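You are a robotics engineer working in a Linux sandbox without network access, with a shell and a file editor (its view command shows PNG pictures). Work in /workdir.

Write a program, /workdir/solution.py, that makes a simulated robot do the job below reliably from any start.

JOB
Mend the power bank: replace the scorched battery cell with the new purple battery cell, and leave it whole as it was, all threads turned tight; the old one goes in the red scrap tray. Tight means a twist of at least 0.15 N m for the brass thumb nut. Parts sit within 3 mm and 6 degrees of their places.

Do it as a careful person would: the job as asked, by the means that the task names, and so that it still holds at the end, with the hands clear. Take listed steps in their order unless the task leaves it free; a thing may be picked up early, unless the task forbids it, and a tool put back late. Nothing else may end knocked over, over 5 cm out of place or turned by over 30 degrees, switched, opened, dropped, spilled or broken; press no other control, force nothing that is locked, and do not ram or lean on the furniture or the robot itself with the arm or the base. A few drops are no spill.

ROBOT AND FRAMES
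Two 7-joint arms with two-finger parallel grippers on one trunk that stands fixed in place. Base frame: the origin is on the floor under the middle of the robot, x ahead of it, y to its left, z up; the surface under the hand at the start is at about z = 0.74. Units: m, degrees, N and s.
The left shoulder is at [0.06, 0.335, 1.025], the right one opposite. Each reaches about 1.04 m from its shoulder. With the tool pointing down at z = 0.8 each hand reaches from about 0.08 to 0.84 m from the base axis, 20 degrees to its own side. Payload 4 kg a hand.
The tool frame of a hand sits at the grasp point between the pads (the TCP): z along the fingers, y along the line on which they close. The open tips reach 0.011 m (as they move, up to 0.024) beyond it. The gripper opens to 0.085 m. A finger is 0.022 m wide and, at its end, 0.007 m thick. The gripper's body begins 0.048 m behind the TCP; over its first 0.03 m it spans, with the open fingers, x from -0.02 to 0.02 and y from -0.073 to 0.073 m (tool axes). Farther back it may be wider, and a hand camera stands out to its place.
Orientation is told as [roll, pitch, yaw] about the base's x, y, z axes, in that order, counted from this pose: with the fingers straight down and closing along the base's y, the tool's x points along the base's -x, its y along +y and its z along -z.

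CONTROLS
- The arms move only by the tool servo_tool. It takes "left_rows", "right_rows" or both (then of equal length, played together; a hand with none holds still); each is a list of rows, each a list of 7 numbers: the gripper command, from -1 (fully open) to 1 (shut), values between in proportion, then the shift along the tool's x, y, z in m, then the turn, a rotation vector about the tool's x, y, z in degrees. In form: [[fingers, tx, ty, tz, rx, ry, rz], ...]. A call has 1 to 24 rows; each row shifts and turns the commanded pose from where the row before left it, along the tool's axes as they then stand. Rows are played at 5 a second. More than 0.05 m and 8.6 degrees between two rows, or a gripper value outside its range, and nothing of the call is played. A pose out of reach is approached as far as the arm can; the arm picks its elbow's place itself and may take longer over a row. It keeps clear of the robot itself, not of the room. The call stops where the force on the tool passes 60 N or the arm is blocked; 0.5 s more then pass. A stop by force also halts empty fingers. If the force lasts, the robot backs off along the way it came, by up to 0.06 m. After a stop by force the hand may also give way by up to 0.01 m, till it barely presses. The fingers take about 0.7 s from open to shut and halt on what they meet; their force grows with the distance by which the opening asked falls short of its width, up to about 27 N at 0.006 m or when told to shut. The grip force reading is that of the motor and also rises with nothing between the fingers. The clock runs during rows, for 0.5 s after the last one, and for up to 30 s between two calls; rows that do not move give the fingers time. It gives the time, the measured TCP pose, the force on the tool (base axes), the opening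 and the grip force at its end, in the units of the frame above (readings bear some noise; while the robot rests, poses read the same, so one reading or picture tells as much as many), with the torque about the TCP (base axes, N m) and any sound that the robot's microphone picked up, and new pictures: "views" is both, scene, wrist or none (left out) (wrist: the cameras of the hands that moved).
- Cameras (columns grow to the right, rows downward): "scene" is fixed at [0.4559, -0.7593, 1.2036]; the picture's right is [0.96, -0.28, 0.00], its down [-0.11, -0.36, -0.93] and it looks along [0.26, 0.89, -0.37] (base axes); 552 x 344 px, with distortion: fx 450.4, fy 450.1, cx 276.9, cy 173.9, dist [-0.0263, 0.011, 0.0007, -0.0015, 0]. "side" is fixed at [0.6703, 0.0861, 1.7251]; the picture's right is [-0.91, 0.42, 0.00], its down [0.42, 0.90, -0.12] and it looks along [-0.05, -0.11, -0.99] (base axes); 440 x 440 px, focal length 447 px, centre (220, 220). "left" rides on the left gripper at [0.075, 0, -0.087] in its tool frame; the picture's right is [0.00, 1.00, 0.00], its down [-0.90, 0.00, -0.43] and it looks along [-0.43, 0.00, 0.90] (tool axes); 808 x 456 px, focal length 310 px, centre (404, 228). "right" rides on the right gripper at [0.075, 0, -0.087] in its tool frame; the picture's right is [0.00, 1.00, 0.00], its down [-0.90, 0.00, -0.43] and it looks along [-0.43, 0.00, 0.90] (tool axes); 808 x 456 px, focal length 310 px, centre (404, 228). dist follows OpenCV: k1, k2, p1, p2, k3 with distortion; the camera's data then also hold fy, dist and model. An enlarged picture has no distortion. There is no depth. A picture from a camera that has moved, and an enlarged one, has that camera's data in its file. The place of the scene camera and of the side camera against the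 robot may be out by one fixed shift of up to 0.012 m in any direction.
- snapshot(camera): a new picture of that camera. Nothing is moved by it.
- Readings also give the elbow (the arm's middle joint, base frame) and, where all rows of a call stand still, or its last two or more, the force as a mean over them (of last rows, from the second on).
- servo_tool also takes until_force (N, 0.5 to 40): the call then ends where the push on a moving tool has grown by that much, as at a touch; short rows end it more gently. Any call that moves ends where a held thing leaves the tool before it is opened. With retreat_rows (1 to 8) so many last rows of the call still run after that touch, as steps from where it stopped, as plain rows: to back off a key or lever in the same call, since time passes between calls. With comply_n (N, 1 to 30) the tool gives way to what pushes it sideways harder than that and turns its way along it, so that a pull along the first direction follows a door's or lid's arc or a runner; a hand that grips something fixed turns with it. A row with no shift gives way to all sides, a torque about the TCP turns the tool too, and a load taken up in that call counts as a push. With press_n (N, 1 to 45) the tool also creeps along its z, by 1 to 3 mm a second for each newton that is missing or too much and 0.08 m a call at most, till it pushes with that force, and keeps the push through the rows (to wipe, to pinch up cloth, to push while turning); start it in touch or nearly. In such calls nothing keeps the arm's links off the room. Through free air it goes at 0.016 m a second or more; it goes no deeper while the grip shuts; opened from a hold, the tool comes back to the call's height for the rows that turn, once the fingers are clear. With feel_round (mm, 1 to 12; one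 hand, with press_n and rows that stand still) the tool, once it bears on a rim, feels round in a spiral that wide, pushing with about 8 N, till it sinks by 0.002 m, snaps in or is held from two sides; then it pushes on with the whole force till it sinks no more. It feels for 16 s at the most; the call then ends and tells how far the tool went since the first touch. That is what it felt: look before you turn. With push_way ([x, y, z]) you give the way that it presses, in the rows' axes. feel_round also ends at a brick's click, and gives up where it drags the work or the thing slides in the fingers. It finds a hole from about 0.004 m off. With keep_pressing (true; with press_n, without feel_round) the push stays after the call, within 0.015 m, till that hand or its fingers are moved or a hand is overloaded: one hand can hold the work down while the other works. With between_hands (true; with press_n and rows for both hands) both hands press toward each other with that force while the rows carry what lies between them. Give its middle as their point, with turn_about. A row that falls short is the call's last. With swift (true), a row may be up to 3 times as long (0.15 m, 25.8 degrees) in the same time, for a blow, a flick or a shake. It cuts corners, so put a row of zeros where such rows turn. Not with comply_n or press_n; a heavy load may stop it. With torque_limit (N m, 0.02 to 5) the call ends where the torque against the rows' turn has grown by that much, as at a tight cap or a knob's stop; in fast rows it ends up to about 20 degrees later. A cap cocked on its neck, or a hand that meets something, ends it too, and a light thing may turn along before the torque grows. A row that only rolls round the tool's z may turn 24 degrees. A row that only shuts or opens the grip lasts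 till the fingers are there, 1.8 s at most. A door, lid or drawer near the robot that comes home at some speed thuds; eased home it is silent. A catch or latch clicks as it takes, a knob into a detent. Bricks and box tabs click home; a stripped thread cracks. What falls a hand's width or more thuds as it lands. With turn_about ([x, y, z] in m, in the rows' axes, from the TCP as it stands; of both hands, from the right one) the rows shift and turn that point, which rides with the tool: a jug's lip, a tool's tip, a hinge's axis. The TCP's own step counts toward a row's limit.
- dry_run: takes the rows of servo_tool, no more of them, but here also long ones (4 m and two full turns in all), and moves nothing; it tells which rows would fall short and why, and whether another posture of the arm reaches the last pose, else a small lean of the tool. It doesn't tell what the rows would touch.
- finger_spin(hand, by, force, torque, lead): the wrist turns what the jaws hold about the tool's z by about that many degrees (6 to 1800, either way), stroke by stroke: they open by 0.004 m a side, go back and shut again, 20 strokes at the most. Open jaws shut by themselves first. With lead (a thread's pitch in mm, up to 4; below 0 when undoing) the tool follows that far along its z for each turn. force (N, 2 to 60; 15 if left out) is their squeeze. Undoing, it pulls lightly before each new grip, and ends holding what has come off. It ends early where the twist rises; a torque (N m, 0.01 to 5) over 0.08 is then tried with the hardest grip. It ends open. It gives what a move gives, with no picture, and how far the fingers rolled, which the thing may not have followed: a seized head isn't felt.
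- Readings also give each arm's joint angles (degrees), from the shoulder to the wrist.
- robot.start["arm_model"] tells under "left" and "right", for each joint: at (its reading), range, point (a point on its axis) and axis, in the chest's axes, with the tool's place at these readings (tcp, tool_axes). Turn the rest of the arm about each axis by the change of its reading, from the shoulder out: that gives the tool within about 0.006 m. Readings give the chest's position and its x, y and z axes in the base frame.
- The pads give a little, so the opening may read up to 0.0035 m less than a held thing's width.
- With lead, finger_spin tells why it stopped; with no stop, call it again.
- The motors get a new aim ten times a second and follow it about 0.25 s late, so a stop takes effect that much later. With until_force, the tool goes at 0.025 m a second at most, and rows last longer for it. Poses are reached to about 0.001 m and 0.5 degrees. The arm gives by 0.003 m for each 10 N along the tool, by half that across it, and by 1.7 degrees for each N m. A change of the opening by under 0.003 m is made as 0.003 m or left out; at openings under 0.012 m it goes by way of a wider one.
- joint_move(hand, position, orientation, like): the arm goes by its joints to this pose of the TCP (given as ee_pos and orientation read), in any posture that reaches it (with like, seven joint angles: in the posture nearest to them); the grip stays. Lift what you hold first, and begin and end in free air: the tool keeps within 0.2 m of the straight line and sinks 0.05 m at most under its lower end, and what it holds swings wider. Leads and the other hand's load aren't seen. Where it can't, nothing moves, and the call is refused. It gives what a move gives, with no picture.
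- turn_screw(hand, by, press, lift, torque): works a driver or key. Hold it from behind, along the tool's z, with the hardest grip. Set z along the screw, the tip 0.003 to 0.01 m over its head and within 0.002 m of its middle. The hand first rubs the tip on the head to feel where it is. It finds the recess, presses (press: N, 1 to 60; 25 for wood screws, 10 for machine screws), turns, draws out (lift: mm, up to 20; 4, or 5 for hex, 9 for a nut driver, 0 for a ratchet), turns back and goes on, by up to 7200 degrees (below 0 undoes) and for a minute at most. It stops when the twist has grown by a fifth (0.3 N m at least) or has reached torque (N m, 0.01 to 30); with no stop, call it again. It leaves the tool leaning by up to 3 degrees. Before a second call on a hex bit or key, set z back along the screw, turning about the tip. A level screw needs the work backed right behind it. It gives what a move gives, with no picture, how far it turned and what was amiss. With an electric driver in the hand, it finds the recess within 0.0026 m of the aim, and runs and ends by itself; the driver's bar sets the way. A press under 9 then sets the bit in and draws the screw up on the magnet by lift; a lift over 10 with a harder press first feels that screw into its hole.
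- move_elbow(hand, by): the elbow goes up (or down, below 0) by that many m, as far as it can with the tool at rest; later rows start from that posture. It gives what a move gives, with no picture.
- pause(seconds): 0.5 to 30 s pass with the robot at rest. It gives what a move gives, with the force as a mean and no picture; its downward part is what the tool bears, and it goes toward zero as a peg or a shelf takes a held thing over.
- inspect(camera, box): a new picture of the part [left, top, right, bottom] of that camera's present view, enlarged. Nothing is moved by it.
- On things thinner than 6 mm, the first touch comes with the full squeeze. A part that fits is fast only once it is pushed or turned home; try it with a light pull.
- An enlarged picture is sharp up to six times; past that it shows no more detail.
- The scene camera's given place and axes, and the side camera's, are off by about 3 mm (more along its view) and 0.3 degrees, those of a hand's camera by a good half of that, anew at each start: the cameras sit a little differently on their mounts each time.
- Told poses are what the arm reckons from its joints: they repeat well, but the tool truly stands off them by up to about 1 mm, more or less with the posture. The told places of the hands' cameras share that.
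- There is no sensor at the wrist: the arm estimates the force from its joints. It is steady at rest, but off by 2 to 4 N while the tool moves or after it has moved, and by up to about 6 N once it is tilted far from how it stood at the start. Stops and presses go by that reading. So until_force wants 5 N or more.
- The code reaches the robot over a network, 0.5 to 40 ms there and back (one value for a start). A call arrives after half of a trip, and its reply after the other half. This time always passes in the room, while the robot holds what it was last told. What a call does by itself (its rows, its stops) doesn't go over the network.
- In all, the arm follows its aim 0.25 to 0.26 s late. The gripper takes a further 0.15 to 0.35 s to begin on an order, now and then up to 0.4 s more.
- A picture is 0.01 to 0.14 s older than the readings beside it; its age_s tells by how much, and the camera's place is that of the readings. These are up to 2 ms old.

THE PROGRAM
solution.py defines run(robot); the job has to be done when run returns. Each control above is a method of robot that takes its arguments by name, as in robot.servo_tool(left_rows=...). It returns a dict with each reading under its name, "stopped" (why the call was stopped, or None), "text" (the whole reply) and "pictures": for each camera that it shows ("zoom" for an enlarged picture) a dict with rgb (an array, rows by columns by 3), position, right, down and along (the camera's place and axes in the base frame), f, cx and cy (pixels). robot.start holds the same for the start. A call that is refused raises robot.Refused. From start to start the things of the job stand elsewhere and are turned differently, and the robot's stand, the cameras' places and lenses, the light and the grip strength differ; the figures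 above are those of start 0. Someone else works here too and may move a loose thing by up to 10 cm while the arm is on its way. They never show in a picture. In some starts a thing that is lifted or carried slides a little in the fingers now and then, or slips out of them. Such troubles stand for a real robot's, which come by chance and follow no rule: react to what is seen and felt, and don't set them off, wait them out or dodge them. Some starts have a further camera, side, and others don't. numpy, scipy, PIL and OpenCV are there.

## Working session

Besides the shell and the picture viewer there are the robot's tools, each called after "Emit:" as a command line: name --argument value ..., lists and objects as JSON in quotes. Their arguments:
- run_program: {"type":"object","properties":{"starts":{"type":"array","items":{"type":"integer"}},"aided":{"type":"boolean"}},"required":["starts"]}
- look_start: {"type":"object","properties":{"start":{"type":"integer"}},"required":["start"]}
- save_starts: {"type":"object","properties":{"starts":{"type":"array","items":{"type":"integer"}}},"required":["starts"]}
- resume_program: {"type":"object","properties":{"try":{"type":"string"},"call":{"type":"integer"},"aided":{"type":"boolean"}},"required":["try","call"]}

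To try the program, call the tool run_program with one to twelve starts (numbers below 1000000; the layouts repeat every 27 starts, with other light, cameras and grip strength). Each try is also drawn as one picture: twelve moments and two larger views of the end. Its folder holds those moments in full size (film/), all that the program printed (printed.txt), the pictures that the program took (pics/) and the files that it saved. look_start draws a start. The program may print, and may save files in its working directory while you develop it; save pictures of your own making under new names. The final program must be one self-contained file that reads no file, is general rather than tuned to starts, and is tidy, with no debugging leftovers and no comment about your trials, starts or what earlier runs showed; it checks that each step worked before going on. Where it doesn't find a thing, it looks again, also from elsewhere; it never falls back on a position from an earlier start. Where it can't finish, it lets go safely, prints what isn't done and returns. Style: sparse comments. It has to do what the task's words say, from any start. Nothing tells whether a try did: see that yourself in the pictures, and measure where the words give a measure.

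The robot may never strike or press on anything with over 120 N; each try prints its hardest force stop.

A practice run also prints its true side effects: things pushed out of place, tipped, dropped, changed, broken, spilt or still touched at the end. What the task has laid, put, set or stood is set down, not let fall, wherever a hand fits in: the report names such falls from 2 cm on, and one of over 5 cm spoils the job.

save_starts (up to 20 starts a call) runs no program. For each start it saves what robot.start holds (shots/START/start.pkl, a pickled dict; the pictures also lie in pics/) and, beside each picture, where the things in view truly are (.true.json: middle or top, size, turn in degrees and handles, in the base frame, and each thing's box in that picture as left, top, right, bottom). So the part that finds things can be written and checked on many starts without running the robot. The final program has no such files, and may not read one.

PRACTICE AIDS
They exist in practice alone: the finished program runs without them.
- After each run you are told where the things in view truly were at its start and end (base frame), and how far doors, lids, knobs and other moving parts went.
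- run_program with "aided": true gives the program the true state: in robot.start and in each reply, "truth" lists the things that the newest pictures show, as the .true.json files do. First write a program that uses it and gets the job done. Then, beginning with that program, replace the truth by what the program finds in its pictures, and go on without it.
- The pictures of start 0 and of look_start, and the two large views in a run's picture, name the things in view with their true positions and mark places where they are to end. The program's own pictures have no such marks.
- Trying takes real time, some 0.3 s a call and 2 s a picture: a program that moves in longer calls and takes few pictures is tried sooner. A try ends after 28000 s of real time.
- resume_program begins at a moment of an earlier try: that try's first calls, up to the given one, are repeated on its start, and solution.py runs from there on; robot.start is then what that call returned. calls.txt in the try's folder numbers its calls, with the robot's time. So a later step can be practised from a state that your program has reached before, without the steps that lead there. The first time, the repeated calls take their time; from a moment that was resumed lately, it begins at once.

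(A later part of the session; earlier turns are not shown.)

```bash
cd /workdir && cat src/c_parts.py src/d_view.py
```

```text
# ---------------------------------------------------------------- the things of the job (mm)

SLOTS, PIN_Y, STUD_Y = (-71, 0, 71), 35.5, 121
CELL_Z, CELL_RADIUS, PLATE_Z = 13, 8.85, 4
MARK_X, MARK_Y = -15.2, 13.1
THREAD_LENGTH, PITCH = 5, 0.8


def draw_cell(shape, y=0, z=0):
    shape.rod((0, y - 28, z), (0, y + 29, z), CELL_RADIUS, 24)
    shape.hoop((0, y - 31.2, z), CELL_RADIUS, -1)
    shape.hoop((0, y - 24.1, z), CELL_RADIUS)
    shape.hoop((0, y + 31.85, z), CELL_RADIUS, 1)


def cell_shape(colour):
    shape = Shape()
    draw_cell(shape)
    shape.solid(both(8.5), both(31), both(2.5))
    shape.solid(both(2.5), both(31), both(8.5))
    shape.solid(both(6.2), both(31), both(6.2))
    shape.patch(colour, (-3, 3), (-18, -2, 3, 20, 25), 3)
    if colour == "purple":
        shape.patch("red", (-3, 0, 3), (-28,), 4)
    return shape


def base_shape(filled):
    """The bank's base, with sound cells in the slots named."""
    shape = Shape(1.5)
    shape.box(both(20.15), both(134), (0, PLATE_Z), 4)
    for k in (-1, 1):
        shape.line((k * 20.15, -134, 0), (k * 20.15, 134, 0), 4, k * X)
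        shape.box(both(16.55), (k * 105.7, k * 132.4), (0, 36.3), 2)
        shape.box(both(13.5), (k * PIN_Y - 1.9, k * PIN_Y + 1.9), (0, 22.4))
        shape.ring((0, k * PIN_Y, 34.3), 1.05, 8)
        shape.rod((0, k * STUD_Y, 38.5), (0, k * STUD_Y, 46), 2.5, 6)
        shape.solid(both(1.7), (k * STUD_Y - 1.7, k * STUD_Y + 1.7), (0, 49))
        shape.solid(both(0.7), (k * PIN_Y - 0.7, k * PIN_Y + 0.7), (0, 34.3))
        shape.patch("dark", both(9), (k * 111, k * 128), 36.3)
    for slot in SLOTS:
        for i, j in itertools.product((-1, 1), repeat=2):
            shape.box((i * 10, i * 12.1), (slot + j * 19, slot + j * 31.2), (0, 14.2), 3)
            corner = (MARK_X + i * 0.75, slot - MARK_Y + j * 0.75, PLATE_Z)
            shape.line(corner, corner + 2.45 * i * X)
            shape.line(corner, corner + 2.45 * j * Y)
        shape.rect((MARK_X - 0.75, MARK_X + 0.75), (slot + MARK_Y - 3.2, slot + MARK_Y + 3.2), PLATE_Z)
        if slot in filled:
            draw_cell(shape, slot, CELL_Z)
            shape.solid(both(8.3), (slot - 31, slot + 31), (0, CELL_Z + 2))
            shape.solid(both(6.1), (slot - 31, slot + 31), (0, CELL_Z + 6.1))
    return shape


def cover_shape():
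    shape = Shape(4)
    shape.box(both(19.9), both(134), (0, 35))
    shape.rect(both(13), (0, 96), 35.2)
    for k in (-1, 1):
        shape.ring((0, k * STUD_Y, 35), 3.25, 10)
    shape.patch("dark", both(11.5), (4, 50, 92), 35)
    shape.patch("light", both(8), (-20, -55, -90), 35)
    return shape


def retainer_shape():
    shape = Shape(3)
    shape.box(both(12.05), both(102), (0, 6))
    for k in (-1, 1):
        shape.ring((0, k * PIN_Y, 6), 2.1, 16)
    shape.patch("light", both(7), (-92, -75, -55, -20, 20, 55, 75, 92), 6)
    return shape


def board_shape():
    shape = Shape(2)
    shape.box(both(15.05), both(65), (0, 1.6))
    shape.box(both(12.9), both(12.8), (0, 6.4))
    shape.box(both(10.9), (-62.2, -48.3), (0, 4.8))
    for k in (-1, 1):
        shape.ring((0, k * PIN_Y, 1.6), 2.45, 12)
    shape.patch("green", both(9), (-42, -25, 25, 40), 1.6)
    shape.patch("yellow", both(5), (-58, -53), 4.8)
    return shape


def nut_shape():
    shape = Shape(1.6)
    corners = [12.42 * np.array([np.cos(a), np.sin(a), 0]) for a in np.arange(13) * np.pi / 6]
    for a, b in zip(corners, corners[1:]):
        shape.line(a + 13 * Z, b + 13 * Z)
        shape.line(a, b, 3, a + b)
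    shape.ring((0, 0, 13), 2.74)
    shape.solid(both(11.5), both(4), (0, 13))
    shape.solid(both(4), both(11.5), (0, 13))
    shape.solid(both(8.6), both(8.6), (0, 13))
    shape.patch("yellow", both(6), both(6), 13)
    return shape


def stud_shape():
    """A stud's end as it stands out of the cover, from the cover's top."""
    shape = Shape()
    shape.rod((0, 0, 2), (0, 0, 7.5), 2.5, 10)
    shape.ring((0, 0, 10.2), 1.4, 12)
    shape.solid(both(1.7), both(1.7), (0, 10))
    return shape


def tray_shape():
    shape = Shape(3)
    for k in (-1, 1):
        shape.line((k * 39.5, -50, 25), (k * 39.5, 50, 25))
        shape.line((-30, k * 59.5, 25), (30, k * 59.5, 25), 2)
        shape.solid((k * 35, k * 39.5), both(59.5), (0, 25))
        shape.solid(both(39.5), (k * 55, k * 59.5), (0, 25))
    shape.patch("red", (-27, 0, 27), (-46, -15, 15, 46), 18)
    return shape


def cradle_shape():
    shape = Shape(2)
    shape.box(both(22), both(30), (0, 3))
    for i, j in itertools.product((-1, 1), repeat=2):
        shape.solid((i * 8, i * 18), (j * 18, j * 27), (0, 11))
    shape.patch("pink", (-15, 0, 15), (-12, 0, 12), 3)
    return shape


def mat_shape():
    shape = Shape(6)
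    shape.box(both(125), both(260), (-5, 0))
    shape.patch("blue", both(110), np.linspace(-245, 245, 9), 0)
    return shape


def tip_reach(gap):
    """How far the fingertips stand beyond the TCP at an opening."""
    return np.sqrt(57.15 ** 2 - (gap / 2 - 4.9) ** 2) - 32.8


@functools.lru_cache(None)
def finger_shape(gap):
    shape, inner, tip = Shape(), gap / 2, tip_reach(gap)
    for k in (-1, 1):
        shape.solid(both(11), (k * inner, k * (inner + 7)), (tip - 38, tip))
        shape.solid(both(8), (k * inner, k * (inner + 12)), (tip - 36, tip - 5))
        shape.solid(both(14), (k * inner, k * (inner + 22)), (tip - 50, tip - 36))
        shape.solid(both(20), (k * (inner / 2 + 5), k * (inner / 2 + 58)), (-85, tip - 47))
    shape.solid(both(20), both(40), (-85, -50))
    return shape


@functools.lru_cache(None)
def hand_points(gap):
    """Points on the fingers, the wrist and the camera, in the tool frame."""
    wrist, camera = block(both(40), both(40), (-250, -85)), block((50, 100), both(62), (-130, -74))
    return np.vstack([finger_shape(gap).skin(12 * MM), wrist.skin(40 * MM), camera.skin(30 * MM)])


def fingertip_shape(gap):
    """The outline of the open fingertips as the hand's camera sees it."""
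    shape, tip = Shape(1), tip_reach(gap) + 0.9
    for k in (-1, 1):
        y = k * gap / 2
        shape.line((-7.4, y, tip), (6.4, y, tip))
        shape.line((-11.5, y, tip - 5), (-11.5, y, tip - 33), 2)
        shape.line((10.5, y + k * 6.4, tip - 4), (10.5, y + k * 6.4, tip - 12))
        shape.line((9.5, y + k * 2, tip - 2.15), (9.5, y + k * 6, tip - 2.15), 0.5)
    shape.solid(both(20), both(40), (-85, -50))
    return shape


# ---------------------------------------------------------------- pictures and edge fitting

COLOURS = {  # ranges of hue, saturation and value
    "blue": ((190, 228), (0.28, 1), (0.1, 1)),
    "purple": ((238, 300), (0.18, 1), (0.12, 1)),
    "red": ((-20, 14), (0.45, 1), (0.2, 1)),
    "pink": ((-40, 14), (0.12, 0.45), (0.35, 1)),
    "brown": ((14, 42), (0.3, 1), (0.1, 0.8)),
    "yellow": ((25, 75), (0.3, 1), (0.2, 1)),
    "green": ((100, 180), (0.12, 1), (0.1, 1)),
    "light": ((-40, 320), (0, 0.33), (0.22, 1)),
    "dark": ((-40, 320), (0, 1), (0, 0.5)),
}


class View:
    """A picture with its camera's pose, and the things known to stand in the way."""

    def __init__(self, picture, camera, blockers=()):
        self.rgb, self.camera, self.blockers = picture["rgb"], camera, list(blockers)
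        self.f, self.centre = picture["f"], np.array([picture["cx"], picture["cy"]]) - 0.5
        self.size = np.array(self.rgb.shape[1::-1])
        tone = cv2.GaussianBlur(16 * np.sqrt(self.rgb.astype(np.float32) + 6), (0, 0), 0.8)
        self.gx = cv2.Sobel(tone, -1, 1, 0, scale=1 / 8)
        self.gy = cv2.Sobel(tone, -1, 0, 1, scale=1 / 8)
        self.grain = max(0.25, float(np.median(np.linalg.norm(self.gx[::4, ::4], axis=2))))
        self.hsv = cv2.cvtColor(cv2.GaussianBlur(self.rgb.astype(np.float32) / 255, (0, 0), 1), cv2.COLOR_RGB2HSV)
        self.hsv[..., 0] -= 360 * (self.hsv[..., 0] > 320)
        self._maps = {}

    def project(self, points):
        q = apply(inv(self.camera), points)
        return q[..., :2] / np.maximum(q[..., 2:], 1e-3) * self.f + self.centre

    def pixels(self, points):
        """Rows and columns in a map with a blank border."""
        uv = np.clip(self.project(points) + 1.5, 0, self.size + 1).astype(np.int32)
        return uv[..., 1], uv[..., 0]

    def scale(self, point):
        """Pixels to the mm at a point."""
        return self.f * MM / max(apply(inv(self.camera), point)[2], 0.03)

    def clear(self, points, others=()):
        uv = self.project(points)
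        seen = ((uv > 4) & (uv < self.size - 5)).all(1)
        for shape, T in [*self.blockers, *others]:
            seen &= ~shape.hides(apply(inv(T), points), apply(inv(T), self.camera[:3, 3]), 1.2 * MM)
        return seen

    def edges(self, shape, T, others=(), anywhere=False):
        """The shape's edge points in sight (own frame), their normals in the picture, and which run along y."""
        eye = apply(inv(T), self.camera[:3, 3])
        points, tangents = shape.edges(eye)
        seen = ~shape.hides(points, eye, -0.25 * MM) & (anywhere or self.clear(apply(T, points), others))
        points, tangents = points[seen], tangents[seen]
        t = self.project(apply(T, points + tangents * 1e-4)) - self.project(apply(T, points))
        t /= np.linalg.norm(t, axis=1, keepdims=True) + 1e-12
        return points, np.c_[-t[:, 1], t[:, 0]], np.abs(tangents[:, 1]) > 0.72

    def mask(self, colour):
        if colour not in self._maps:
            low, high = np.array(COLOURS[colour]).T
            mask = ((self.hsv >= low) & (self.hsv <= high)).all(2)
            if colour == "yellow":
                mask |= self.hsv[..., 2] > 0.9
            self._maps[colour] = np.pad(mask, 1)
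        return self._maps[colour]

    def share(self, colour, points):
        return float(self.mask(colour)[self.pixels(points)].mean())

    def colour_match(self, shape, T, others=()):
        """The share of the shape's patches in sight that have their colours; None if none is in sight."""
        shares = []
        for colour, points in shape.patches:
            points = apply(T, points)
            seen = self.clear(points, others)
            if seen.sum() >= 0.4 * len(seen):
                shares.append(self.share(colour, points[seen]))
        return float(np.mean(shares)) if shares else None

    def edge_maps(self, blur):
        """How clearly an edge runs near each pixel, for eight directions."""
        if blur not in self._maps:
            xx, xy, yy = ((a * b).sum(2) for a, b in ((self.gx, self.gx), (self.gx, self.gy), (self.gy, self.gy)))
            maps = []
            for a in np.arange(8) * np.pi / 8:
                across = np.maximum((xx - yy) * np.cos(2 * a) + 2 * xy * np.sin(2 * a), 0)
                m = across ** 2 / ((xx + yy + 1e-6) * (xx + yy + (4 * self.grain) ** 2))
                m = cv2.dilate(m.astype(np.float32), np.ones((blur, blur), np.uint8))
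                maps.append(np.pad(cv2.GaussianBlur(m, (0, 0), 0.4 * blur), 1))
            self._maps[blur] = np.array(maps)
        return self._maps[blur]

    def nearest_edges(self, uv, normals, reach):
        """Offsets along the normals to the best edge within reach, and whether there is one."""
        steps = np.linspace(-reach, reach, 2 * int(2 * reach) + 3)
        along = np.c_[normals[:, 1], -normals[:, 0]]
        across = sideways = 0
        for k in (-1.5, 0, 1.5):
            at = ((uv + k * along)[:, None] + steps[:, None] * normals[:, None]).astype(np.float32)
            gx, gy = (cv2.remap(g, at[..., 0], at[..., 1], cv2.INTER_CUBIC, borderMode=cv2.BORDER_REPLICATE)
                      for g in (self.gx, self.gy))
            across = across + (gx * normals[:, :1, None] + gy * normals[:, 1:, None]) / 3
            sideways = sideways + (gx * along[:, :1, None] + gy * along[:, 1:, None]) / 3
        m, sideways = np.linalg.norm(across, axis=2), np.linalg.norm(sideways, axis=2)
        mid = m[:, 1:-1]
        peak = (mid > m[:, :-2]) & (mid >= m[:, 2:]) & (mid > 2.5 * self.grain) & (mid > 2 * sideways[:, 1:-1])
        merit = peak * np.sqrt(mid) * np.exp(-0.8 * (steps[1:-1] / reach) ** 2)
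        i, best = np.arange(len(uv)), merit.argmax(1) + 1
        a, b, c = m[i, best - 1], m[i, best], m[i, best + 1]
        fraction = np.clip(0.5 * (a - c) / np.minimum(a - 2 * b + c, -1e-6), -0.5, 0.5)
        return steps[best] + fraction * (steps[1] - steps[0]), merit.max(1) > 0


def search(shape, T, view, axis, play, swing, step, others=(), taken=()):
    """The pose that matches edges and colours best, on a grid of shifts across an axis and turns about it."""
    maps = view.edge_maps(2 * int(0.5 * step * view.scale(T[:3, 3]) + 0.3) + 1)
    ticks = step * MM * np.arange(-(play // step), play // step + 1)
    grid = np.array(list(itertools.product(ticks, ticks))) @ np.delete(np.eye(3), np.abs(axis).argmax(), 0)
    moves = (grid @ T[:3, :3].T)[:, None]
    bias = -0.04 * np.linalg.norm(grid, axis=1) / (play * MM)
    for point in taken:
        bias -= np.linalg.norm((T[:3, 3] + moves[:, 0] - point)[:, :2], axis=1) < 15 * MM
    stride = np.degrees(1.3 * step * MM / np.linalg.norm(shape.marks[:, 0], axis=1).max())
    wide, best = play > 30, (-np.inf, T)
    for angle in np.linspace(-swing, swing, 2 * int(np.ceil(swing / stride)) + 1):
        turned = T @ turn(axis, angle)
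        points, normals, lengthwise = view.edges(shape, turned, others, wide)
        direction = np.round(np.arctan2(normals[:, 1], normals[:, 0]) / np.pi * 8).astype(int) % 8
        score = bias - 0.02 * abs(angle) / max(swing, 1)
        for group in map(np.flatnonzero, (lengthwise, ~lengthwise)):
            if len(group) > 3:
                group = group[::1 + len(group) // (36 if wide else 120)]
                score = score + maps[(direction[group], *view.pixels(apply(turned, points[group]) + moves))].mean(1) / 2
        for colour, points in shape.patches:
            points = apply(turned, points)
            points = points if wide else points[view.clear(points, others)]
            if len(points):
                score = score + view.mask(colour)[view.pixels(points + moves)].mean(1) * 0.6 / len(shape.patches)
        if score.max() > best[0]:
            best = score.max(), T @ pose(grid[score.argmax()]) @ turn(axis, angle)
    return best[1]


def refine(shape, T, views, slack, others=(), anchor=None):
    """Fit the pose to the nearest edges. Returns it with the share of edge points that were met."""
    anchor = T if anchor is None else anchor
    for reach in (1.6, 1.1, 0.7, 0.5, 0.5):
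        matches, groups, hits = [], [], []
        for view in views:
            points, normals, lengthwise = view.edges(shape, T, others)
            if len(points):
                scale = view.scale(apply(T, points).mean(0))
                uv = view.project(apply(T, points))
                offset, found = view.nearest_edges(uv, normals, max(1.5, reach * scale))
                target = (uv * normals).sum(1) + offset
                matches.append((view, points[found], normals[found], target[found], max(0.45, 0.2 * reach * scale)))
                groups += list(lengthwise)
                hits += list(found)
        if sum(hits) < 10:
            return T, 0.0

        def misfit(P):
            return np.concatenate([((v.project(apply(P, p)) * n).sum(1) - t) / s for v, p, n, t, s in matches])

        for _ in range(4):
            r = misfit(T)
            J = np.array([(misfit(T @ twist(1e-6 * e)) - r) / 1e-6 for e in np.eye(6)]).T
            w = 0.25 / (1 + (r / 1.5) ** 2) ** 2
            away = untwist(inv(anchor) @ T)
            T = T @ twist(-np.linalg.solve((J.T * w) @ J + np.diag(slack ** -2.0), (J.T * w) @ r + away / slack ** 2))
    groups, hits = np.array(groups), np.array(hits)
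    hits[hits] = np.abs(misfit(T)) < 2.5
    return T, min(hits[group].sum() / max(group.sum(), 8) for group in (groups, ~groups))


def fit(shape, T, views, play, swing, slack, axis=Z, others=(), taken=()):
    """Find a shape within play (mm) and swing (degrees) of a pose. Returns its pose and a score from 0 to 1."""
    step = np.clip(play / 10, 0.7, 4)
    while True:
        T = search(shape, T, views[0], axis, play, swing, step, others, taken)
        if step < 1.1:
            break
        play, step = 1.6 * step, max(0.7, step / 2.5)
        swing = min(swing, np.degrees(1.3 * play * MM / np.linalg.norm(shape.marks[:, 0], axis=1).max()))
    T, met = refine(shape, T, views, slack, others)
    colours = views[0].colour_match(shape, T, others)
    return T, met if colours is None else min(met, 1.5 * colours ** 2)
```

```bash
cd /workdir && cat src/e_hand.py src/f_things.py
```

```text
# ---------------------------------------------------------------- hands

ARM_LENGTH, HAND_LENGTH = 0.73, 0.3095
WORKING_YAWS = (62, 298)  # the wrist's roll ends near a yaw of 0, so the hands turn by way of 180
WIDE_OPEN = 85


def tool_pose(position, yaw, lean=(0, 0, 0)):
    return pose(position, Rotation.from_rotvec(lean).as_matrix()) @ turn(Z, yaw) @ DOWN


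def attitude(T):
    """A tool's yaw (0 to 360) and its lean (a rotation vector)."""
    axis = np.cross(-Z, T[:3, 2])
    lean = axis * np.arccos(np.clip(-T[2, 2], -1, 1)) / max(np.linalg.norm(axis), 1e-9)
    return yaw_of(Rotation.from_rotvec(-lean).as_matrix() @ T[:3, :3]) % 360, lean


class Hand:
    def __init__(self, robot, name):
        self.robot, self.name, self.side = robot, name, 1 if name == "left" else -1
        self.shoulder = np.array([0.06, 0.335 * self.side, 1.025])
        self.easy_yaw = 180 - 20 * self.side
        self.load = self.grip = self.held = self.other = None
        self.bracing = False
        self.read(robot.start)
        self.aim, self.opening = self.pose, WIDE_OPEN
        picture = robot.start["pictures"][name]
        axes = Rotation.from_matrix(np.array([picture[k] for k in ("right", "down", "along")]).T).as_matrix()
        self.mount = inv(self.pose) @ pose(picture["position"], axes)

    def read(self, reply):
        axes = Rotation.from_euler("xyz", reply[self.name + "_orientation"], degrees=True).as_matrix()
        self.pose = pose(reply[self.name + "_ee_pos"], axes) @ DOWN
        self.gap = reply[self.name + "_finger_gap"] / MM
        self.force = np.array(reply[self.name + "_force"])
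        self.roll = reply[self.name + "_joint angles"][6]
        self.stopped = reply["stopped"]
        if self.load:
            if self.gap < self.grip.width - 4:
                lost, self.load = self.load, None
                self.aim, lost.astray = self.pose, True
                raise Setback(f"the {lost.name} slipped from the fingers")
            self.load.pose = self.pose @ self.held

    def call(self, control, **arguments):
        reply = getattr(self.robot, control)(**arguments)
        self.read(reply)
        if self.stopped or "out of reach" in reply["text"] or control in ("joint_move", "finger_spin"):
            self.aim = self.pose
        return reply

    def stretch(self, T, offsets=0):
        """How far the wrist is from the shoulder."""
        return np.linalg.norm(T[:3, 3] + offsets - HAND_LENGTH * T[:3, 2] - self.shoulder, axis=-1)

    def can_work_at(self, T, offsets=0):
        return (WORKING_YAWS[0] < attitude(T)[0] < WORKING_YAWS[1]) & (self.stretch(raised(T, 55), offsets) < ARM_LENGTH)

    def way(self, start, end, fractions):
        (yaw0, lean0), (yaw1, lean1) = attitude(start), attitude(end)
        if start is self.aim:
            by_roll = self.easy_yaw - self.side * self.roll
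            yaw0 = by_roll + wrap(yaw0 - by_roll)
        elif abs(wrap(yaw1 - yaw0)) < 1:
            yaw0 = yaw1
        return [tool_pose(start[:3, 3] + s * (end - start)[:3, 3], yaw0 + s * (yaw1 - yaw0), lean0 + s * (lean1 - lean0))
                for s in fractions]

    def play(self, poses, **options):
        """Go through poses. Returns whether the arm ran to the end."""
        for i in range(0, len(poses), 24):
            rows = []
            for T in poses[i:i + 24]:
                step, self.aim = untwist(inv(self.aim) @ T), T
                rows.append([float(v) for v in (1 - 2 * self.opening / WIDE_OPEN, *step[:3], *np.degrees(step[3:]))])
            self.call("servo_tool", **{self.name + "_rows": rows}, **options)
            if self.stopped:
                return False
        return True

    def move(self, *waypoints):
        poses, start, stride = [], self.aim, 28 if self.load else 45
        for end in waypoints:
            fine = self.way(start, end, np.linspace(0, 1, 9))
            turned = sum(np.degrees(np.linalg.norm(untwist(inv(a) @ b)[3:])) for a, b in zip(fine, fine[1:]))
            n = int(np.ceil(max(distance(start, end) / stride, turned / 8)))
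            steps = np.r_[0.4, np.ones(n), 0.3]
            if distance(start, end) > 0.2 or turned > 0.1:
                poses += self.way(start, end, np.cumsum(steps) / steps.sum())
                start = end
        if not self.play(poses):
            raise Setback(f"the {self.name} arm was stopped: {self.stopped}")

    def settle(self, target):
        """Move to a pose and work off what the readings say is left."""
        self.move(target)
        for _ in range(3):
            error = untwist(inv(self.pose) @ target)
            if np.linalg.norm(error[:2]) < 0.35 * MM and np.degrees(np.linalg.norm(error[3:])) < 0.25:
                break
            error = np.clip(error, -spread(8, 3), spread(8, 3))
            self.play([self.aim @ twist(error), self.aim @ twist(error)])
            self.aim = target
        if distance(self.pose, target) > 4:
            raise Setback(f"the {self.name} hand does not reach its place")

    def feel(self, target, force=6):
        """Creep straight toward a pose. Returns whether something was touched on the way."""
        length = distance(self.aim, target)
        left = np.r_[np.arange(length - 5, 10, -5), np.arange(min(length - 1, 10), 0, -2), 0]
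        return not self.play(self.way(self.aim, target, 1 - left / max(length, 1e-6)), until_force=force)

    def open(self, opening):
        self.load = None
        if opening != self.opening:
            self.opening = opening
            self.play([self.aim])

    def shut(self):
        self.opening = 0
        self.play([self.aim])

    def twirl(self, degrees, pitch=0):
        """Turn about the tool's axis, clockwise from above, following a thread."""
        n = int(np.ceil(abs(degrees) / 16))
        poses = [self.aim @ shift(z=pitch * a / 360) @ turn(Z, a) for a in np.linspace(0, degrees, n + 1)[1:]]
        if not self.play(poses):
            raise Setback(f"the {self.name} wrist was stopped: {self.stopped}")

    def body(self):
        things = [(finger_shape(round(self.gap)), self.pose)]
        return things + ([(self.load.shape, self.load.pose)] if self.load else [])

    def look(self, point=None, size=None):
        """A picture from the hand's camera, enlarged round a point so that size (mm) fits in."""
        if point is None:
            picture = self.call("snapshot", camera=self.name)["pictures"][self.name]
        else:
            wide = self.robot.start["pictures"][self.name]
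            q = apply(inv(self.pose @ self.mount), point)
            frame = np.array(wide["rgb"].shape[1::-1])
            half = frame / 2 * np.clip(wide["f"] * size * MM / q[2] / frame[1], 0.18, 1)
            centre = np.clip(q[:2] / q[2] * wide["f"] + (wide["cx"], wide["cy"]), half, frame - half)
            box = [int(round(v)) for v in (*(centre - half), *(centre + half))]
            picture = self.call("inspect", camera=self.name, box=box)["pictures"]["zoom"]
        return View(picture, self.pose @ self.mount, self.body()[:1] + self.other.body())

    def calibrate(self):
        """Correct the camera's place on the hand by where it sees the open fingertips."""
        self.open(WIDE_OPEN)
        view = self.look(apply(self.pose, -8 * MM * X), 80)
        view.camera, view.blockers = self.mount, []
        shape = fingertip_shape(self.gap)
        fits = [fit(shape, pose(self.mount[:3, 2] * depth * MM), [view], 5, 0, spread(4, 0.15))
                for depth in (0, -1.5, 1.5, -3, 3)]
        T, score = max(fits, key=lambda result: result[1])
        if score > 0.7:
            self.mount = inv(T) @ self.mount
        return score > 0.7


# ---------------------------------------------------------------- things and ways to grip them

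Grip = collections.namedtuple("Grip", "cost hand tool width opening")  # tool: the TCP in the part's frame


class Thing:
    def __init__(self, name, shape, symmetry=180):
        self.name, self.shape, self.symmetry = name, shape, symmetry
        self.pose, self.seated, self.astray = None, False, False
        self.rest_z = -shape.bounds()[0][2] / MM
        self.span = 2 * np.linalg.norm(shape.bounds()[1][:2]) / MM

    def outline(self):
        return block(*(np.array(self.shape.bounds()).T / MM))


class Part(Thing):
    """A thing that comes off the bank.

    seat: its pose in the bank's frame; travel: how far it rises till it is free of the bank;
    pinch: the point between the pads; room: how far the fingers may go below that point.
    """

    yaws, leans, along = (90, 270), (0, -5, 5, -10, 10), 0

    def __init__(self, name, shape, seat, travel, width, pinch_z, room, symmetry=360):
        super().__init__(name, shape, symmetry)
        self.seat, self.travel, self.width, self.pinch_z, self.room = seat, travel, width, pinch_z, room
        self.opening, self.seated = width + 11, True

    def tool(self, yaw, lean=0, roll=0, along=None, width=None, opening=None):
        """The TCP in the part's frame, leant about the line of closing and rolled about the part's y."""
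        a, r = np.radians([abs(lean), abs(roll)])
        aside = 5.5 * min(1, abs(lean) / 40)
        room = (self.room - ((opening or self.opening) / 2 + 7) * np.sin(r)) / np.cos(r)
        depth = min(5.5, (room - (11 - aside) * np.sin(a)) / np.cos(a))
        return (shift(y=self.along if along is None else along, z=self.pinch_z) @ turn(Y, roll) @ turn(Z, yaw) @ DOWN
                @ turn(Y, lean) @ shift(x=np.sign(lean) * aside, z=depth - tip_reach(width or self.width)))

    def grips(self, hands):
        return [Grip(0.3 * abs(lean) + 0.5 * (yaw == 90), hand, self.tool(yaw, lean), self.width, self.opening)
                for hand in hands for yaw in self.yaws for lean in self.leans]

    def tidy(self, T):
        return T


class Board(Part):
    yaws, leans = (0, 180), (0, -4, 4)


class Nut(Part):
    yaws, leans = range(0, 360, 30), (0,)

    def grips(self, hands):
        grips = [Grip(0, hand, self.tool(yaw), self.width, self.opening) for hand in hands for yaw in self.yaws]
        return [g._replace(cost=abs(attitude(self.pose @ g.tool)[0] - 180) / 40) for g in grips]


class Cell(Part):
    LENGTH = 64

    def __init__(self, name, colour):
        super().__init__(name, cell_shape(colour), None, 33, 18, 0, 7.6)
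        self.seated, self.rest_z, self.opening = False, 9, 28

    def grips(self, hands, leans=(0, -6, 6, -12, 12, -18, 18, -24, 24)):
        return [Grip(0.1 * abs(lean), hand, self.tool(yaw, lean), self.width, self.opening)
                for hand in hands for yaw in self.yaws for lean in leans]

    def awkward_grips(self, hands):
        """Grips for a cell that lies far off or close to something."""
        grips = []
        for hand, yaw, lean in itertools.product(hands, (0, 90, 180, 270), range(-24, 55, 6)):
            if yaw in self.yaws:
                grips += [Grip(0.1 * abs(lean) + 0.2 * abs(roll) + 0.2 * abs(along) + 0.6 * (28 - opening), hand,
                               self.tool(yaw, lean, roll, along, opening=opening), self.width, opening)
                          for roll in (0, -7, 7, -13, 13) for along in (0, -12, 12) for opening in (28, 24)]
            else:
                grips += [Grip(2 + 0.1 * abs(lean) + 0.6 * (76 - opening), hand,
                               self.tool(yaw, lean, width=self.LENGTH), self.LENGTH, opening) for opening in (76, 72)]
        return grips

    def tidy(self, T, up=Z):
        """The same pose, rolled about the cell's axis so that its z points up."""
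        up = T[:3, :3].T @ up
        return T @ turn(Y, np.degrees(np.arctan2(up[0], up[2])))
```

```bash
cd /workdir && cat src/g_bench.py dev.py
```

```text
# ---------------------------------------------------------------- the bench: what is where, and how to get about

SURE = 0.5  # the score from which a fit counts
LYING, LOOSE = spread((8, 8, 1.5), (0.3, 0.3, 8)), spread((8, 8, 4), (4, 4, 8))
SURVEY = [(0, 0), (130, -130), (0, -230), (0, 230), (130, 130), (-110, 0), (250, -60), (130, -330), (130, 330)]


class Bench:
    def __init__(self, robot):
        self.robot = robot
        self.hands = self.left, self.right = Hand(robot, "left"), Hand(robot, "right")
        self.left.other, self.right.other = self.right, self.left
        self.mat, self.tray = Thing("mat", mat_shape()), Thing("tray", tray_shape())
        self.mat.rest_z, self.mat.symmetry = 0, 30
        self.bank, self.cradle = Thing("bank", base_shape(SLOTS)), Thing("cradle", cradle_shape())
        self.cover = Part("cover", cover_shape(), shift(z=PLATE_Z), 45.5, 40, 20, 5.5)
        self.cover.along = 12
        self.board = Board("board", board_shape(), shift(z=28.6), 6, 26, 4, 1.8)
        self.retainer = Part("retainer", retainer_shape(), shift(z=22.6), 14, 24, 3, 2.6, 180)
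        self.nuts = [Nut("nut", nut_shape(), shift(y=k * STUD_Y, z=39), 10.5, 24, 8, 5.3, 30) for k in (-1, 1)]
        self.old_cell, self.new_cell = Cell("scorched cell", "brown"), Cell("new cell", "purple")
        self.parts = [self.cover, self.retainer, self.board, *self.nuts, self.old_cell, self.new_cell]
        self.spots, self.last_survey = {}, None

    # ------------------------------------------------------------ room

    def obstacles(self, *but):
        things = [self.bank, self.tray, self.cradle, *self.parts]
        held = [hand.load for hand in self.hands]
        return [t for t in things if t.pose is not None and not t.astray and t not in but and t not in held]

    def room(self, points, *but):
        """How close (mm) points come to the things on the bench."""
        return min(t.shape.gap_to(apply(inv(t.pose), points)).min() for t in self.obstacles(*but)) / MM

    def room_behind(self, points, part):
        """The same for the leaflet, which leans back behind the mat and may stand right behind a part."""
        q = apply(inv(self.mat.pose), points)
        foot = max(0.165, apply(inv(self.mat.pose) @ part.pose, part.shape.skin())[:, 0].max() + 4 * MM)
        return (foot + 0.35 * q[:, 2] - q[:, 0]).min() / MM

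    def travel(self, hand, target):
        """Take a hand to a pose, as low as it can pass over everything."""
        if not hand.other.bracing and not hand.other.load:
            self.retire(hand.other)
        self.cross(hand, target)

    def cross(self, hand, target):
        points = hand_points(round(hand.gap))
        if hand.load:
            points = np.vstack([points, apply(hand.held, hand.load.shape.skin())])
        n = 3 + int(distance(hand.aim, target) / 8 + abs(attitude(hand.aim)[0] - attitude(target)[0]) / 4)
        poses = np.array(hand.way(hand.aim, target, np.linspace(0, 1, n)))
        poses[:, 2, 3] = 0
        swept = np.vstack([apply(T, points) for T in poses])
        height = MAT_Z + 29 * MM - swept[:, 2].min()
        for thing in self.obstacles():
            flat = apply(inv(levelled(thing.pose)), swept)[:, :2]
            for low, high in thing.shape.solids:
                over = ((flat > low[:2] - 7 * MM) & (flat < high[:2] + 7 * MM)).all(1)
                if over.any():
                    top = apply(thing.pose, list(itertools.product(*zip(low, high))))[:, 2].max()
                    height = max(height, top + (4 if hand.load else 8) * MM - swept[over, 2].min())
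        up, over = (raised(T, max(0, height - T[2, 3]) / MM) for T in (hand.aim, target))
        if height_over(up, hand.aim) > 0.3:
            hand.move_up(height_over(up, hand.aim))
        hand.move(over, target)

    def rest_pose(self, hand):
        return tool_pose((0.44, 0.4 * hand.side, 0.98), 180)

    def retire(self, hand):
        if distance(hand.aim, self.rest_pose(hand)) > 20:
            self.cross(hand, self.rest_pose(hand))

    # ------------------------------------------------------------ finding things

    def in_the_way(self, thing):
        things = self.obstacles(thing) + [hand.load for hand in self.hands if hand.load not in (None, thing)]
        hidden = [self.bank] + [p for p in self.parts if p.seated] if thing is self.cover and thing.seated else []
        return [(t.shape, t.pose) for t in things if t not in hidden or t in self.nuts] if thing is not self.mat else []

    def place_bank(self, T):
        self.bank.pose = T
        for part in self.parts:
            if part.seated:
                part.pose = T @ part.seat

    def note(self, thing, T):
        if thing is self.bank or (thing is self.cover and thing.seated):
            self.place_bank(T if thing is self.bank else T @ inv(thing.seat))
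        else:
            thing.pose = thing.tidy(T) if isinstance(thing, Part) else T
        thing.astray = False

    def sight(self, thing, views, play=9, swing=6, slack=LYING):
        """Look for a thing close to where it is thought to be."""
        if thing is self.bank and self.cover.seated:
            thing = self.cover
        T, score = fit(thing.shape, thing.pose, views, play, swing, slack, others=self.in_the_way(thing))
        if score >= SURE:
            self.note(thing, T)
        return score >= SURE

    def survey(self, point, height=0.33):
        """A picture from high above a point, with the hand that took it."""
        hand = min((h for h in self.hands if not h.load and not h.bracing),
                   key=lambda h: np.linalg.norm(point - h.shoulder))
        outward = np.cross(point - hand.shoulder, Z)
        for lean in np.radians(np.arange(12, 60, 4)):
            T = tool_pose((0, 0, 0), 180, lean * outward / np.linalg.norm(outward))
            T[:3, 3] = point - apply(T @ hand.mount, (0, -0.2 * height, height))
            if hand.stretch(T) < ARM_LENGTH - 0.02:
                break
        if self.last_survey is None or self.last_survey[0] is not hand.aim or distance(hand.aim, T) > 30:
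            self.travel(hand, T)
            hand.open(WIDE_OPEN)
            self.last_survey = hand.aim, hand.look()
        return hand, self.last_survey[1]

    def find(self, thing, needed=True):
        """Look for a thing all over the bench, from one place after another."""
        if thing is self.bank and self.cover.seated:
            thing = self.cover
        middle = level(0.65, 0, MAT_Z) if self.mat.pose is None else self.mat.pose
        points = [apply(middle, np.r_[p, 0] * MM) for p in SURVEY[:None if needed else 1]]
        if thing.pose is not None:
            points.insert(0, np.r_[thing.pose[:2, 3], MAT_Z])
        heights = [thing.seat[2, 3] / MM if thing.seated else thing.rest_z]
        if thing.astray and thing.seat is not None:
            heights += [thing.seat[2, 3] / MM + k * thing.travel for k in (0, 0.4, 1)]
        taken = [t.pose[:3, 3] for t in self.nuts if t is not thing and isinstance(thing, Nut)]
        if thing is self.new_cell:
            taken = [apply(self.bank.pose, (0, (slot + dy) * MM, 0)) for slot in self.filled for dy in (-20, 0, 20)]
        yaw = 0 if thing.pose is None else yaw_of(thing.pose)
        slack = LOOSE if thing.astray or isinstance(thing, Cell) else LYING
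        self.spots = {}
        for point in points:
            hand, view = self.survey(point)
            for z in heights:
                guess = level(*point[:2], MAT_Z + z * MM, yaw)
                T = fit(thing.shape, guess, [view], 270, thing.symmetry / 2, slack, taken=taken)[0]
                if not view.colour_match(thing.shape, T):
                    continue
                close = hand.look(T[:3, 3], thing.span + 30) if thing.span < 200 else view
                T, score = fit(thing.shape, T, [close], 5, 5, slack)
                if score >= SURE:
                    return self.note(thing, T)
        if needed:
            raise Failed(f"the {thing.name} is nowhere to be seen")

    # ------------------------------------------------------------ places on the mat

    def places(self, part, grips, things, zones):
        """Free places on the mat where a part can be handled with these grips: their merits and poses."""
        grid = np.array([(x, y, 0) for x in range(-115, 116, 6) for y in range(-250, 251, 10)]) * MM
        low, high = part.shape.bounds()
        overhang = np.r_[-4 * MM, np.clip(high[1] - 60 * MM, -4 * MM, 25 * MM), 0]
        footing = np.array(list(itertools.product(*zip(low + overhang, high - overhang))))
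        skin, merits, poses = part.outline().skin(12 * MM), [], []
        now = yaw_of(inv(self.mat.pose) @ part.pose)
        for yaw in range(0, 360, 45):
            local = turn(Z, yaw) @ shift(z=part.rest_z)
            T, offsets = self.mat.pose @ local, grid @ self.mat.pose[:3, :3].T
            good = (np.abs(grid[:, None] + apply(local, footing))[..., :2] < (0.125, 0.26)).all((1, 2))
            for grip in grips:
                good &= grip.hand.can_work_at(T @ grip.tool, offsets)
            offsets = offsets[good]
            fingers = np.vstack([apply(T @ grip.tool, hand_points(grip.opening)) for grip in grips])
            merit = (-0.025 * np.linalg.norm(T[:3, 3] + offsets - part.pose[:3, 3], axis=1) / MM
                     - 0.015 * abs(wrap(yaw - now)) * (part not in self.nuts))
            for points, shapes in ((fingers[fingers[:, 2] < MAT_Z + 0.07], things), (apply(T, skin), things + zones)):
                gaps = [s.gap_to(apply(inv(P), points + offsets[:, None])).min(1) for s, P in shapes]
                gap = np.min(gaps, 0) / MM
                merit += np.minimum(gap, 13) - 4 * np.maximum(4 - gap, 0)
            merits += list(merit)
            poses += [pose(offset) @ T for offset in offsets]
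        return merits, poses

    def finger_zone(self, grip, T):
        """The room that the open fingers take at a part."""
        tip, half = tip_reach(grip.width), grip.opening / 2 + 13
        return block(both(14), both(half), (tip - 60, tip)), T @ grip.tool

    def surroundings(self, *but):
        things = [(t.outline(), t.pose) for t in self.obstacles(*but)]
        zones = [(block(both(36), both(140), (0, 50)), self.bank.pose)] + [zone for _, zone in self.spots.values()]
        if self.new_cell in self.obstacles(*but):
            zones.append((block(both(30), both(40), both(20)), self.new_cell.pose))
        return things, zones

    def arrange(self, parts, things, zones, breadth=6):
        """Places for several parts at once: their total merit, and each one's pose and finger zone."""
        if not parts:
            return 0, {}
        part, choices = parts[0], {}
        for hand in self.hands:
            for yaw in (90, 180, 270):
                grips = [g for g in part.grips([hand]) if hand.can_work_at(part.pose @ g.tool)
                         and abs(attitude(part.pose @ g.tool)[0] - yaw) < 45]
                for grip in sorted(grips, key=lambda g: g.cost)[:1]:
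                    for merit, T in zip(*self.places(part, [grip], things, zones)):
                        region = (*np.round(T[:2, 3] / 0.07), round(yaw_of(T) % 180 / 45))
                        if merit - grip.cost > choices.get(region, (-np.inf,))[0]:
                            choices[region] = merit - grip.cost, T, self.finger_zone(grip, T)
        best = -np.inf, {}
        for merit, T, zone in sorted(choices.values(), key=lambda c: -c[0])[:breadth]:
            total, rest = self.arrange(parts[1:], things + [(part.outline(), T)], zones + [zone], max(1, breadth // 3))
            if merit + total > best[0]:
                best = merit + total, {part: (T, zone), **rest}
        return best
import glob,json,pickle,sys
from PIL import Image
for f in sorted(glob.glob('/workdir/src/[a-y]_*.py')): exec(compile(open(f).read(),f,'exec'))
np.set_printoptions(precision=3,suppress=True,linewidth=200)
def load(f):
    d=json.load(open(f[:-4]+'.json'));d['rgb']=np.array(Image.open(f).convert('RGB'));return d
def told(p):
    A=np.array([p['right'],p['down'],p['along']]).T
    return pose(p['position'],Rotation.from_matrix(A).as_matrix())
def draw(view,items,k=1):
    im=cv2.resize(view.rgb,None,fx=k,fy=k,interpolation=cv2.INTER_CUBIC)
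    for shape,T in items:
        p,n,_=view.edges(shape,T)
        if not len(p): continue
        uv=view.project(apply(T,p))
        off,found=view.nearest_edges(uv,n,max(1.5,0.3*view.scale(apply(T,p).mean(0))))
        for u,f in zip(uv,found): cv2.circle(im,tuple(int(x) for x in np.round(((u+.5)*k-.5)*16)),16,(0,255,0) if f else (255,0,255),-1,cv2.LINE_AA,4)
    return im
def save(ims,f='/tmp/m.png',cols=2,w=None):
    if w: ims=[cv2.resize(i,(w,int(i.shape[0]*w/i.shape[1])),interpolation=cv2.INTER_AREA) for i in ims]
    h=max(i.shape[0] for i in ims);w=max(i.shape[1] for i in ims)
    M=Image.new('RGB',(w*cols,h*((len(ims)+cols-1)//cols)))
    for k,i in enumerate(ims): M.paste(Image.fromarray(i),((k%cols)*w,(k//cols)*h))
    M.save(f)
def sh(T): return np.r_[T[:3,3]*1000,Rotation.from_matrix(T[:3,:3]).as_euler('xyz',degrees=True)].round(2)
NOMINAL=pose([0.075,0,-0.0866],np.array([[0,1,0],[-np.cos(np.radians(25.5)),0,-np.sin(np.radians(25.5))],[-np.sin(np.radians(25.5)),0,np.cos(np.radians(25.5))]]).T)
def ext(g): return 0.0102+np.sqrt(0.05715**2-(0.0376-(0.085-g)/2)**2)-0.043
def grip_block(g):
    s=Shape();e=ext(g)*1000;h=g*500
    for k in(-1,1):
        s.solid((-11,11),(k*h,k*(h+8)),(e-38,e));s.solid((-8,8),(k*h,k*(h+17)),(e-45,e-8))
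        s.solid((-14,14),(k*h,k*(h+26)),(e-70,e-35));s.solid((-20,20),(k*(h*.5+5),k*(h*.5+58)),(-100,-34))
    s.solid((-20,20),(-60,60),(-100,-55))
    return s
def bundle(x0,prior,scene,reaches=(2,1.2,.8,.5,.4,.4),verbose=False):
    """scene(x)-> list of (view,camera,shape,T)"""
    keys=list(x0);x=np.array([x0[k] for k in keys],float);a=x.copy();sg=np.array([prior.get(k,2.) for k in keys])
    for reach in reaches:
        M=[]
        for v,cam,s,T in scene(dict(zip(keys,x))):
            v.camera=cam;eye=apply(inv(T),cam[:3,3]);p,t=s.edges(eye)
            idx=np.where(v.clear(apply(T,p))&~s.hides(p,eye,-.25*MM))[0]
            if not len(idx): M.append(None);continue
            p,n,_=v.edges(s,T);sc=v.scale(apply(T,p).mean(0));uv=v.project(apply(T,p))
            o,f=v.nearest_edges(uv,n,max(1.5,reach*sc))
            M.append((idx[f],n[f],((uv*n).sum(1)+o)[f],max(.45,.2*reach*sc),sc))
        def res(x,mm=False):
            r=[]
            for (v,cam,s,T),m in zip(scene(dict(zip(keys,x))),M):
                if m is None: continue
                v.camera=cam;p,_=s.edges(apply(inv(T),cam[:3,3]))
                r.append(((v.project(apply(T,p[m[0]]))*m[1]).sum(1)-m[2])/(m[4] if mm else m[3]))
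            return r if mm else np.concatenate(r)
        for _ in range(3):
            r=res(x);J=np.array([(res(x+1e-4*e)-r)/1e-4 for e in np.eye(len(x))]).T
            w=.25/(1+(r/1.5)**2)**2;H=(J.T*w)@J+np.diag(sg**-2.)
            x=x-np.linalg.solve(H,(J.T*w)@r+(x-a)/sg**2)
    if verbose: print('median mm',[round(float(np.median(abs(r))),2) for r in res(x,True) if len(r)])
    return dict(zip(keys,x)),dict(zip(keys,np.sqrt(np.diag(np.linalg.inv(H)))))
def tw(x,n): return twist(np.r_[[x[n+k]*MM for k in'xyz'],np.radians([x[n+k] for k in'abc'])])
def six(n,v=(0,)*6): return {n+k:w for k,w in zip('xyzabc',v)}
def pp(x,skip=()): print(' '.join(f'{k}={v:.2f}' for k,v in x.items() if k not in skip))
```

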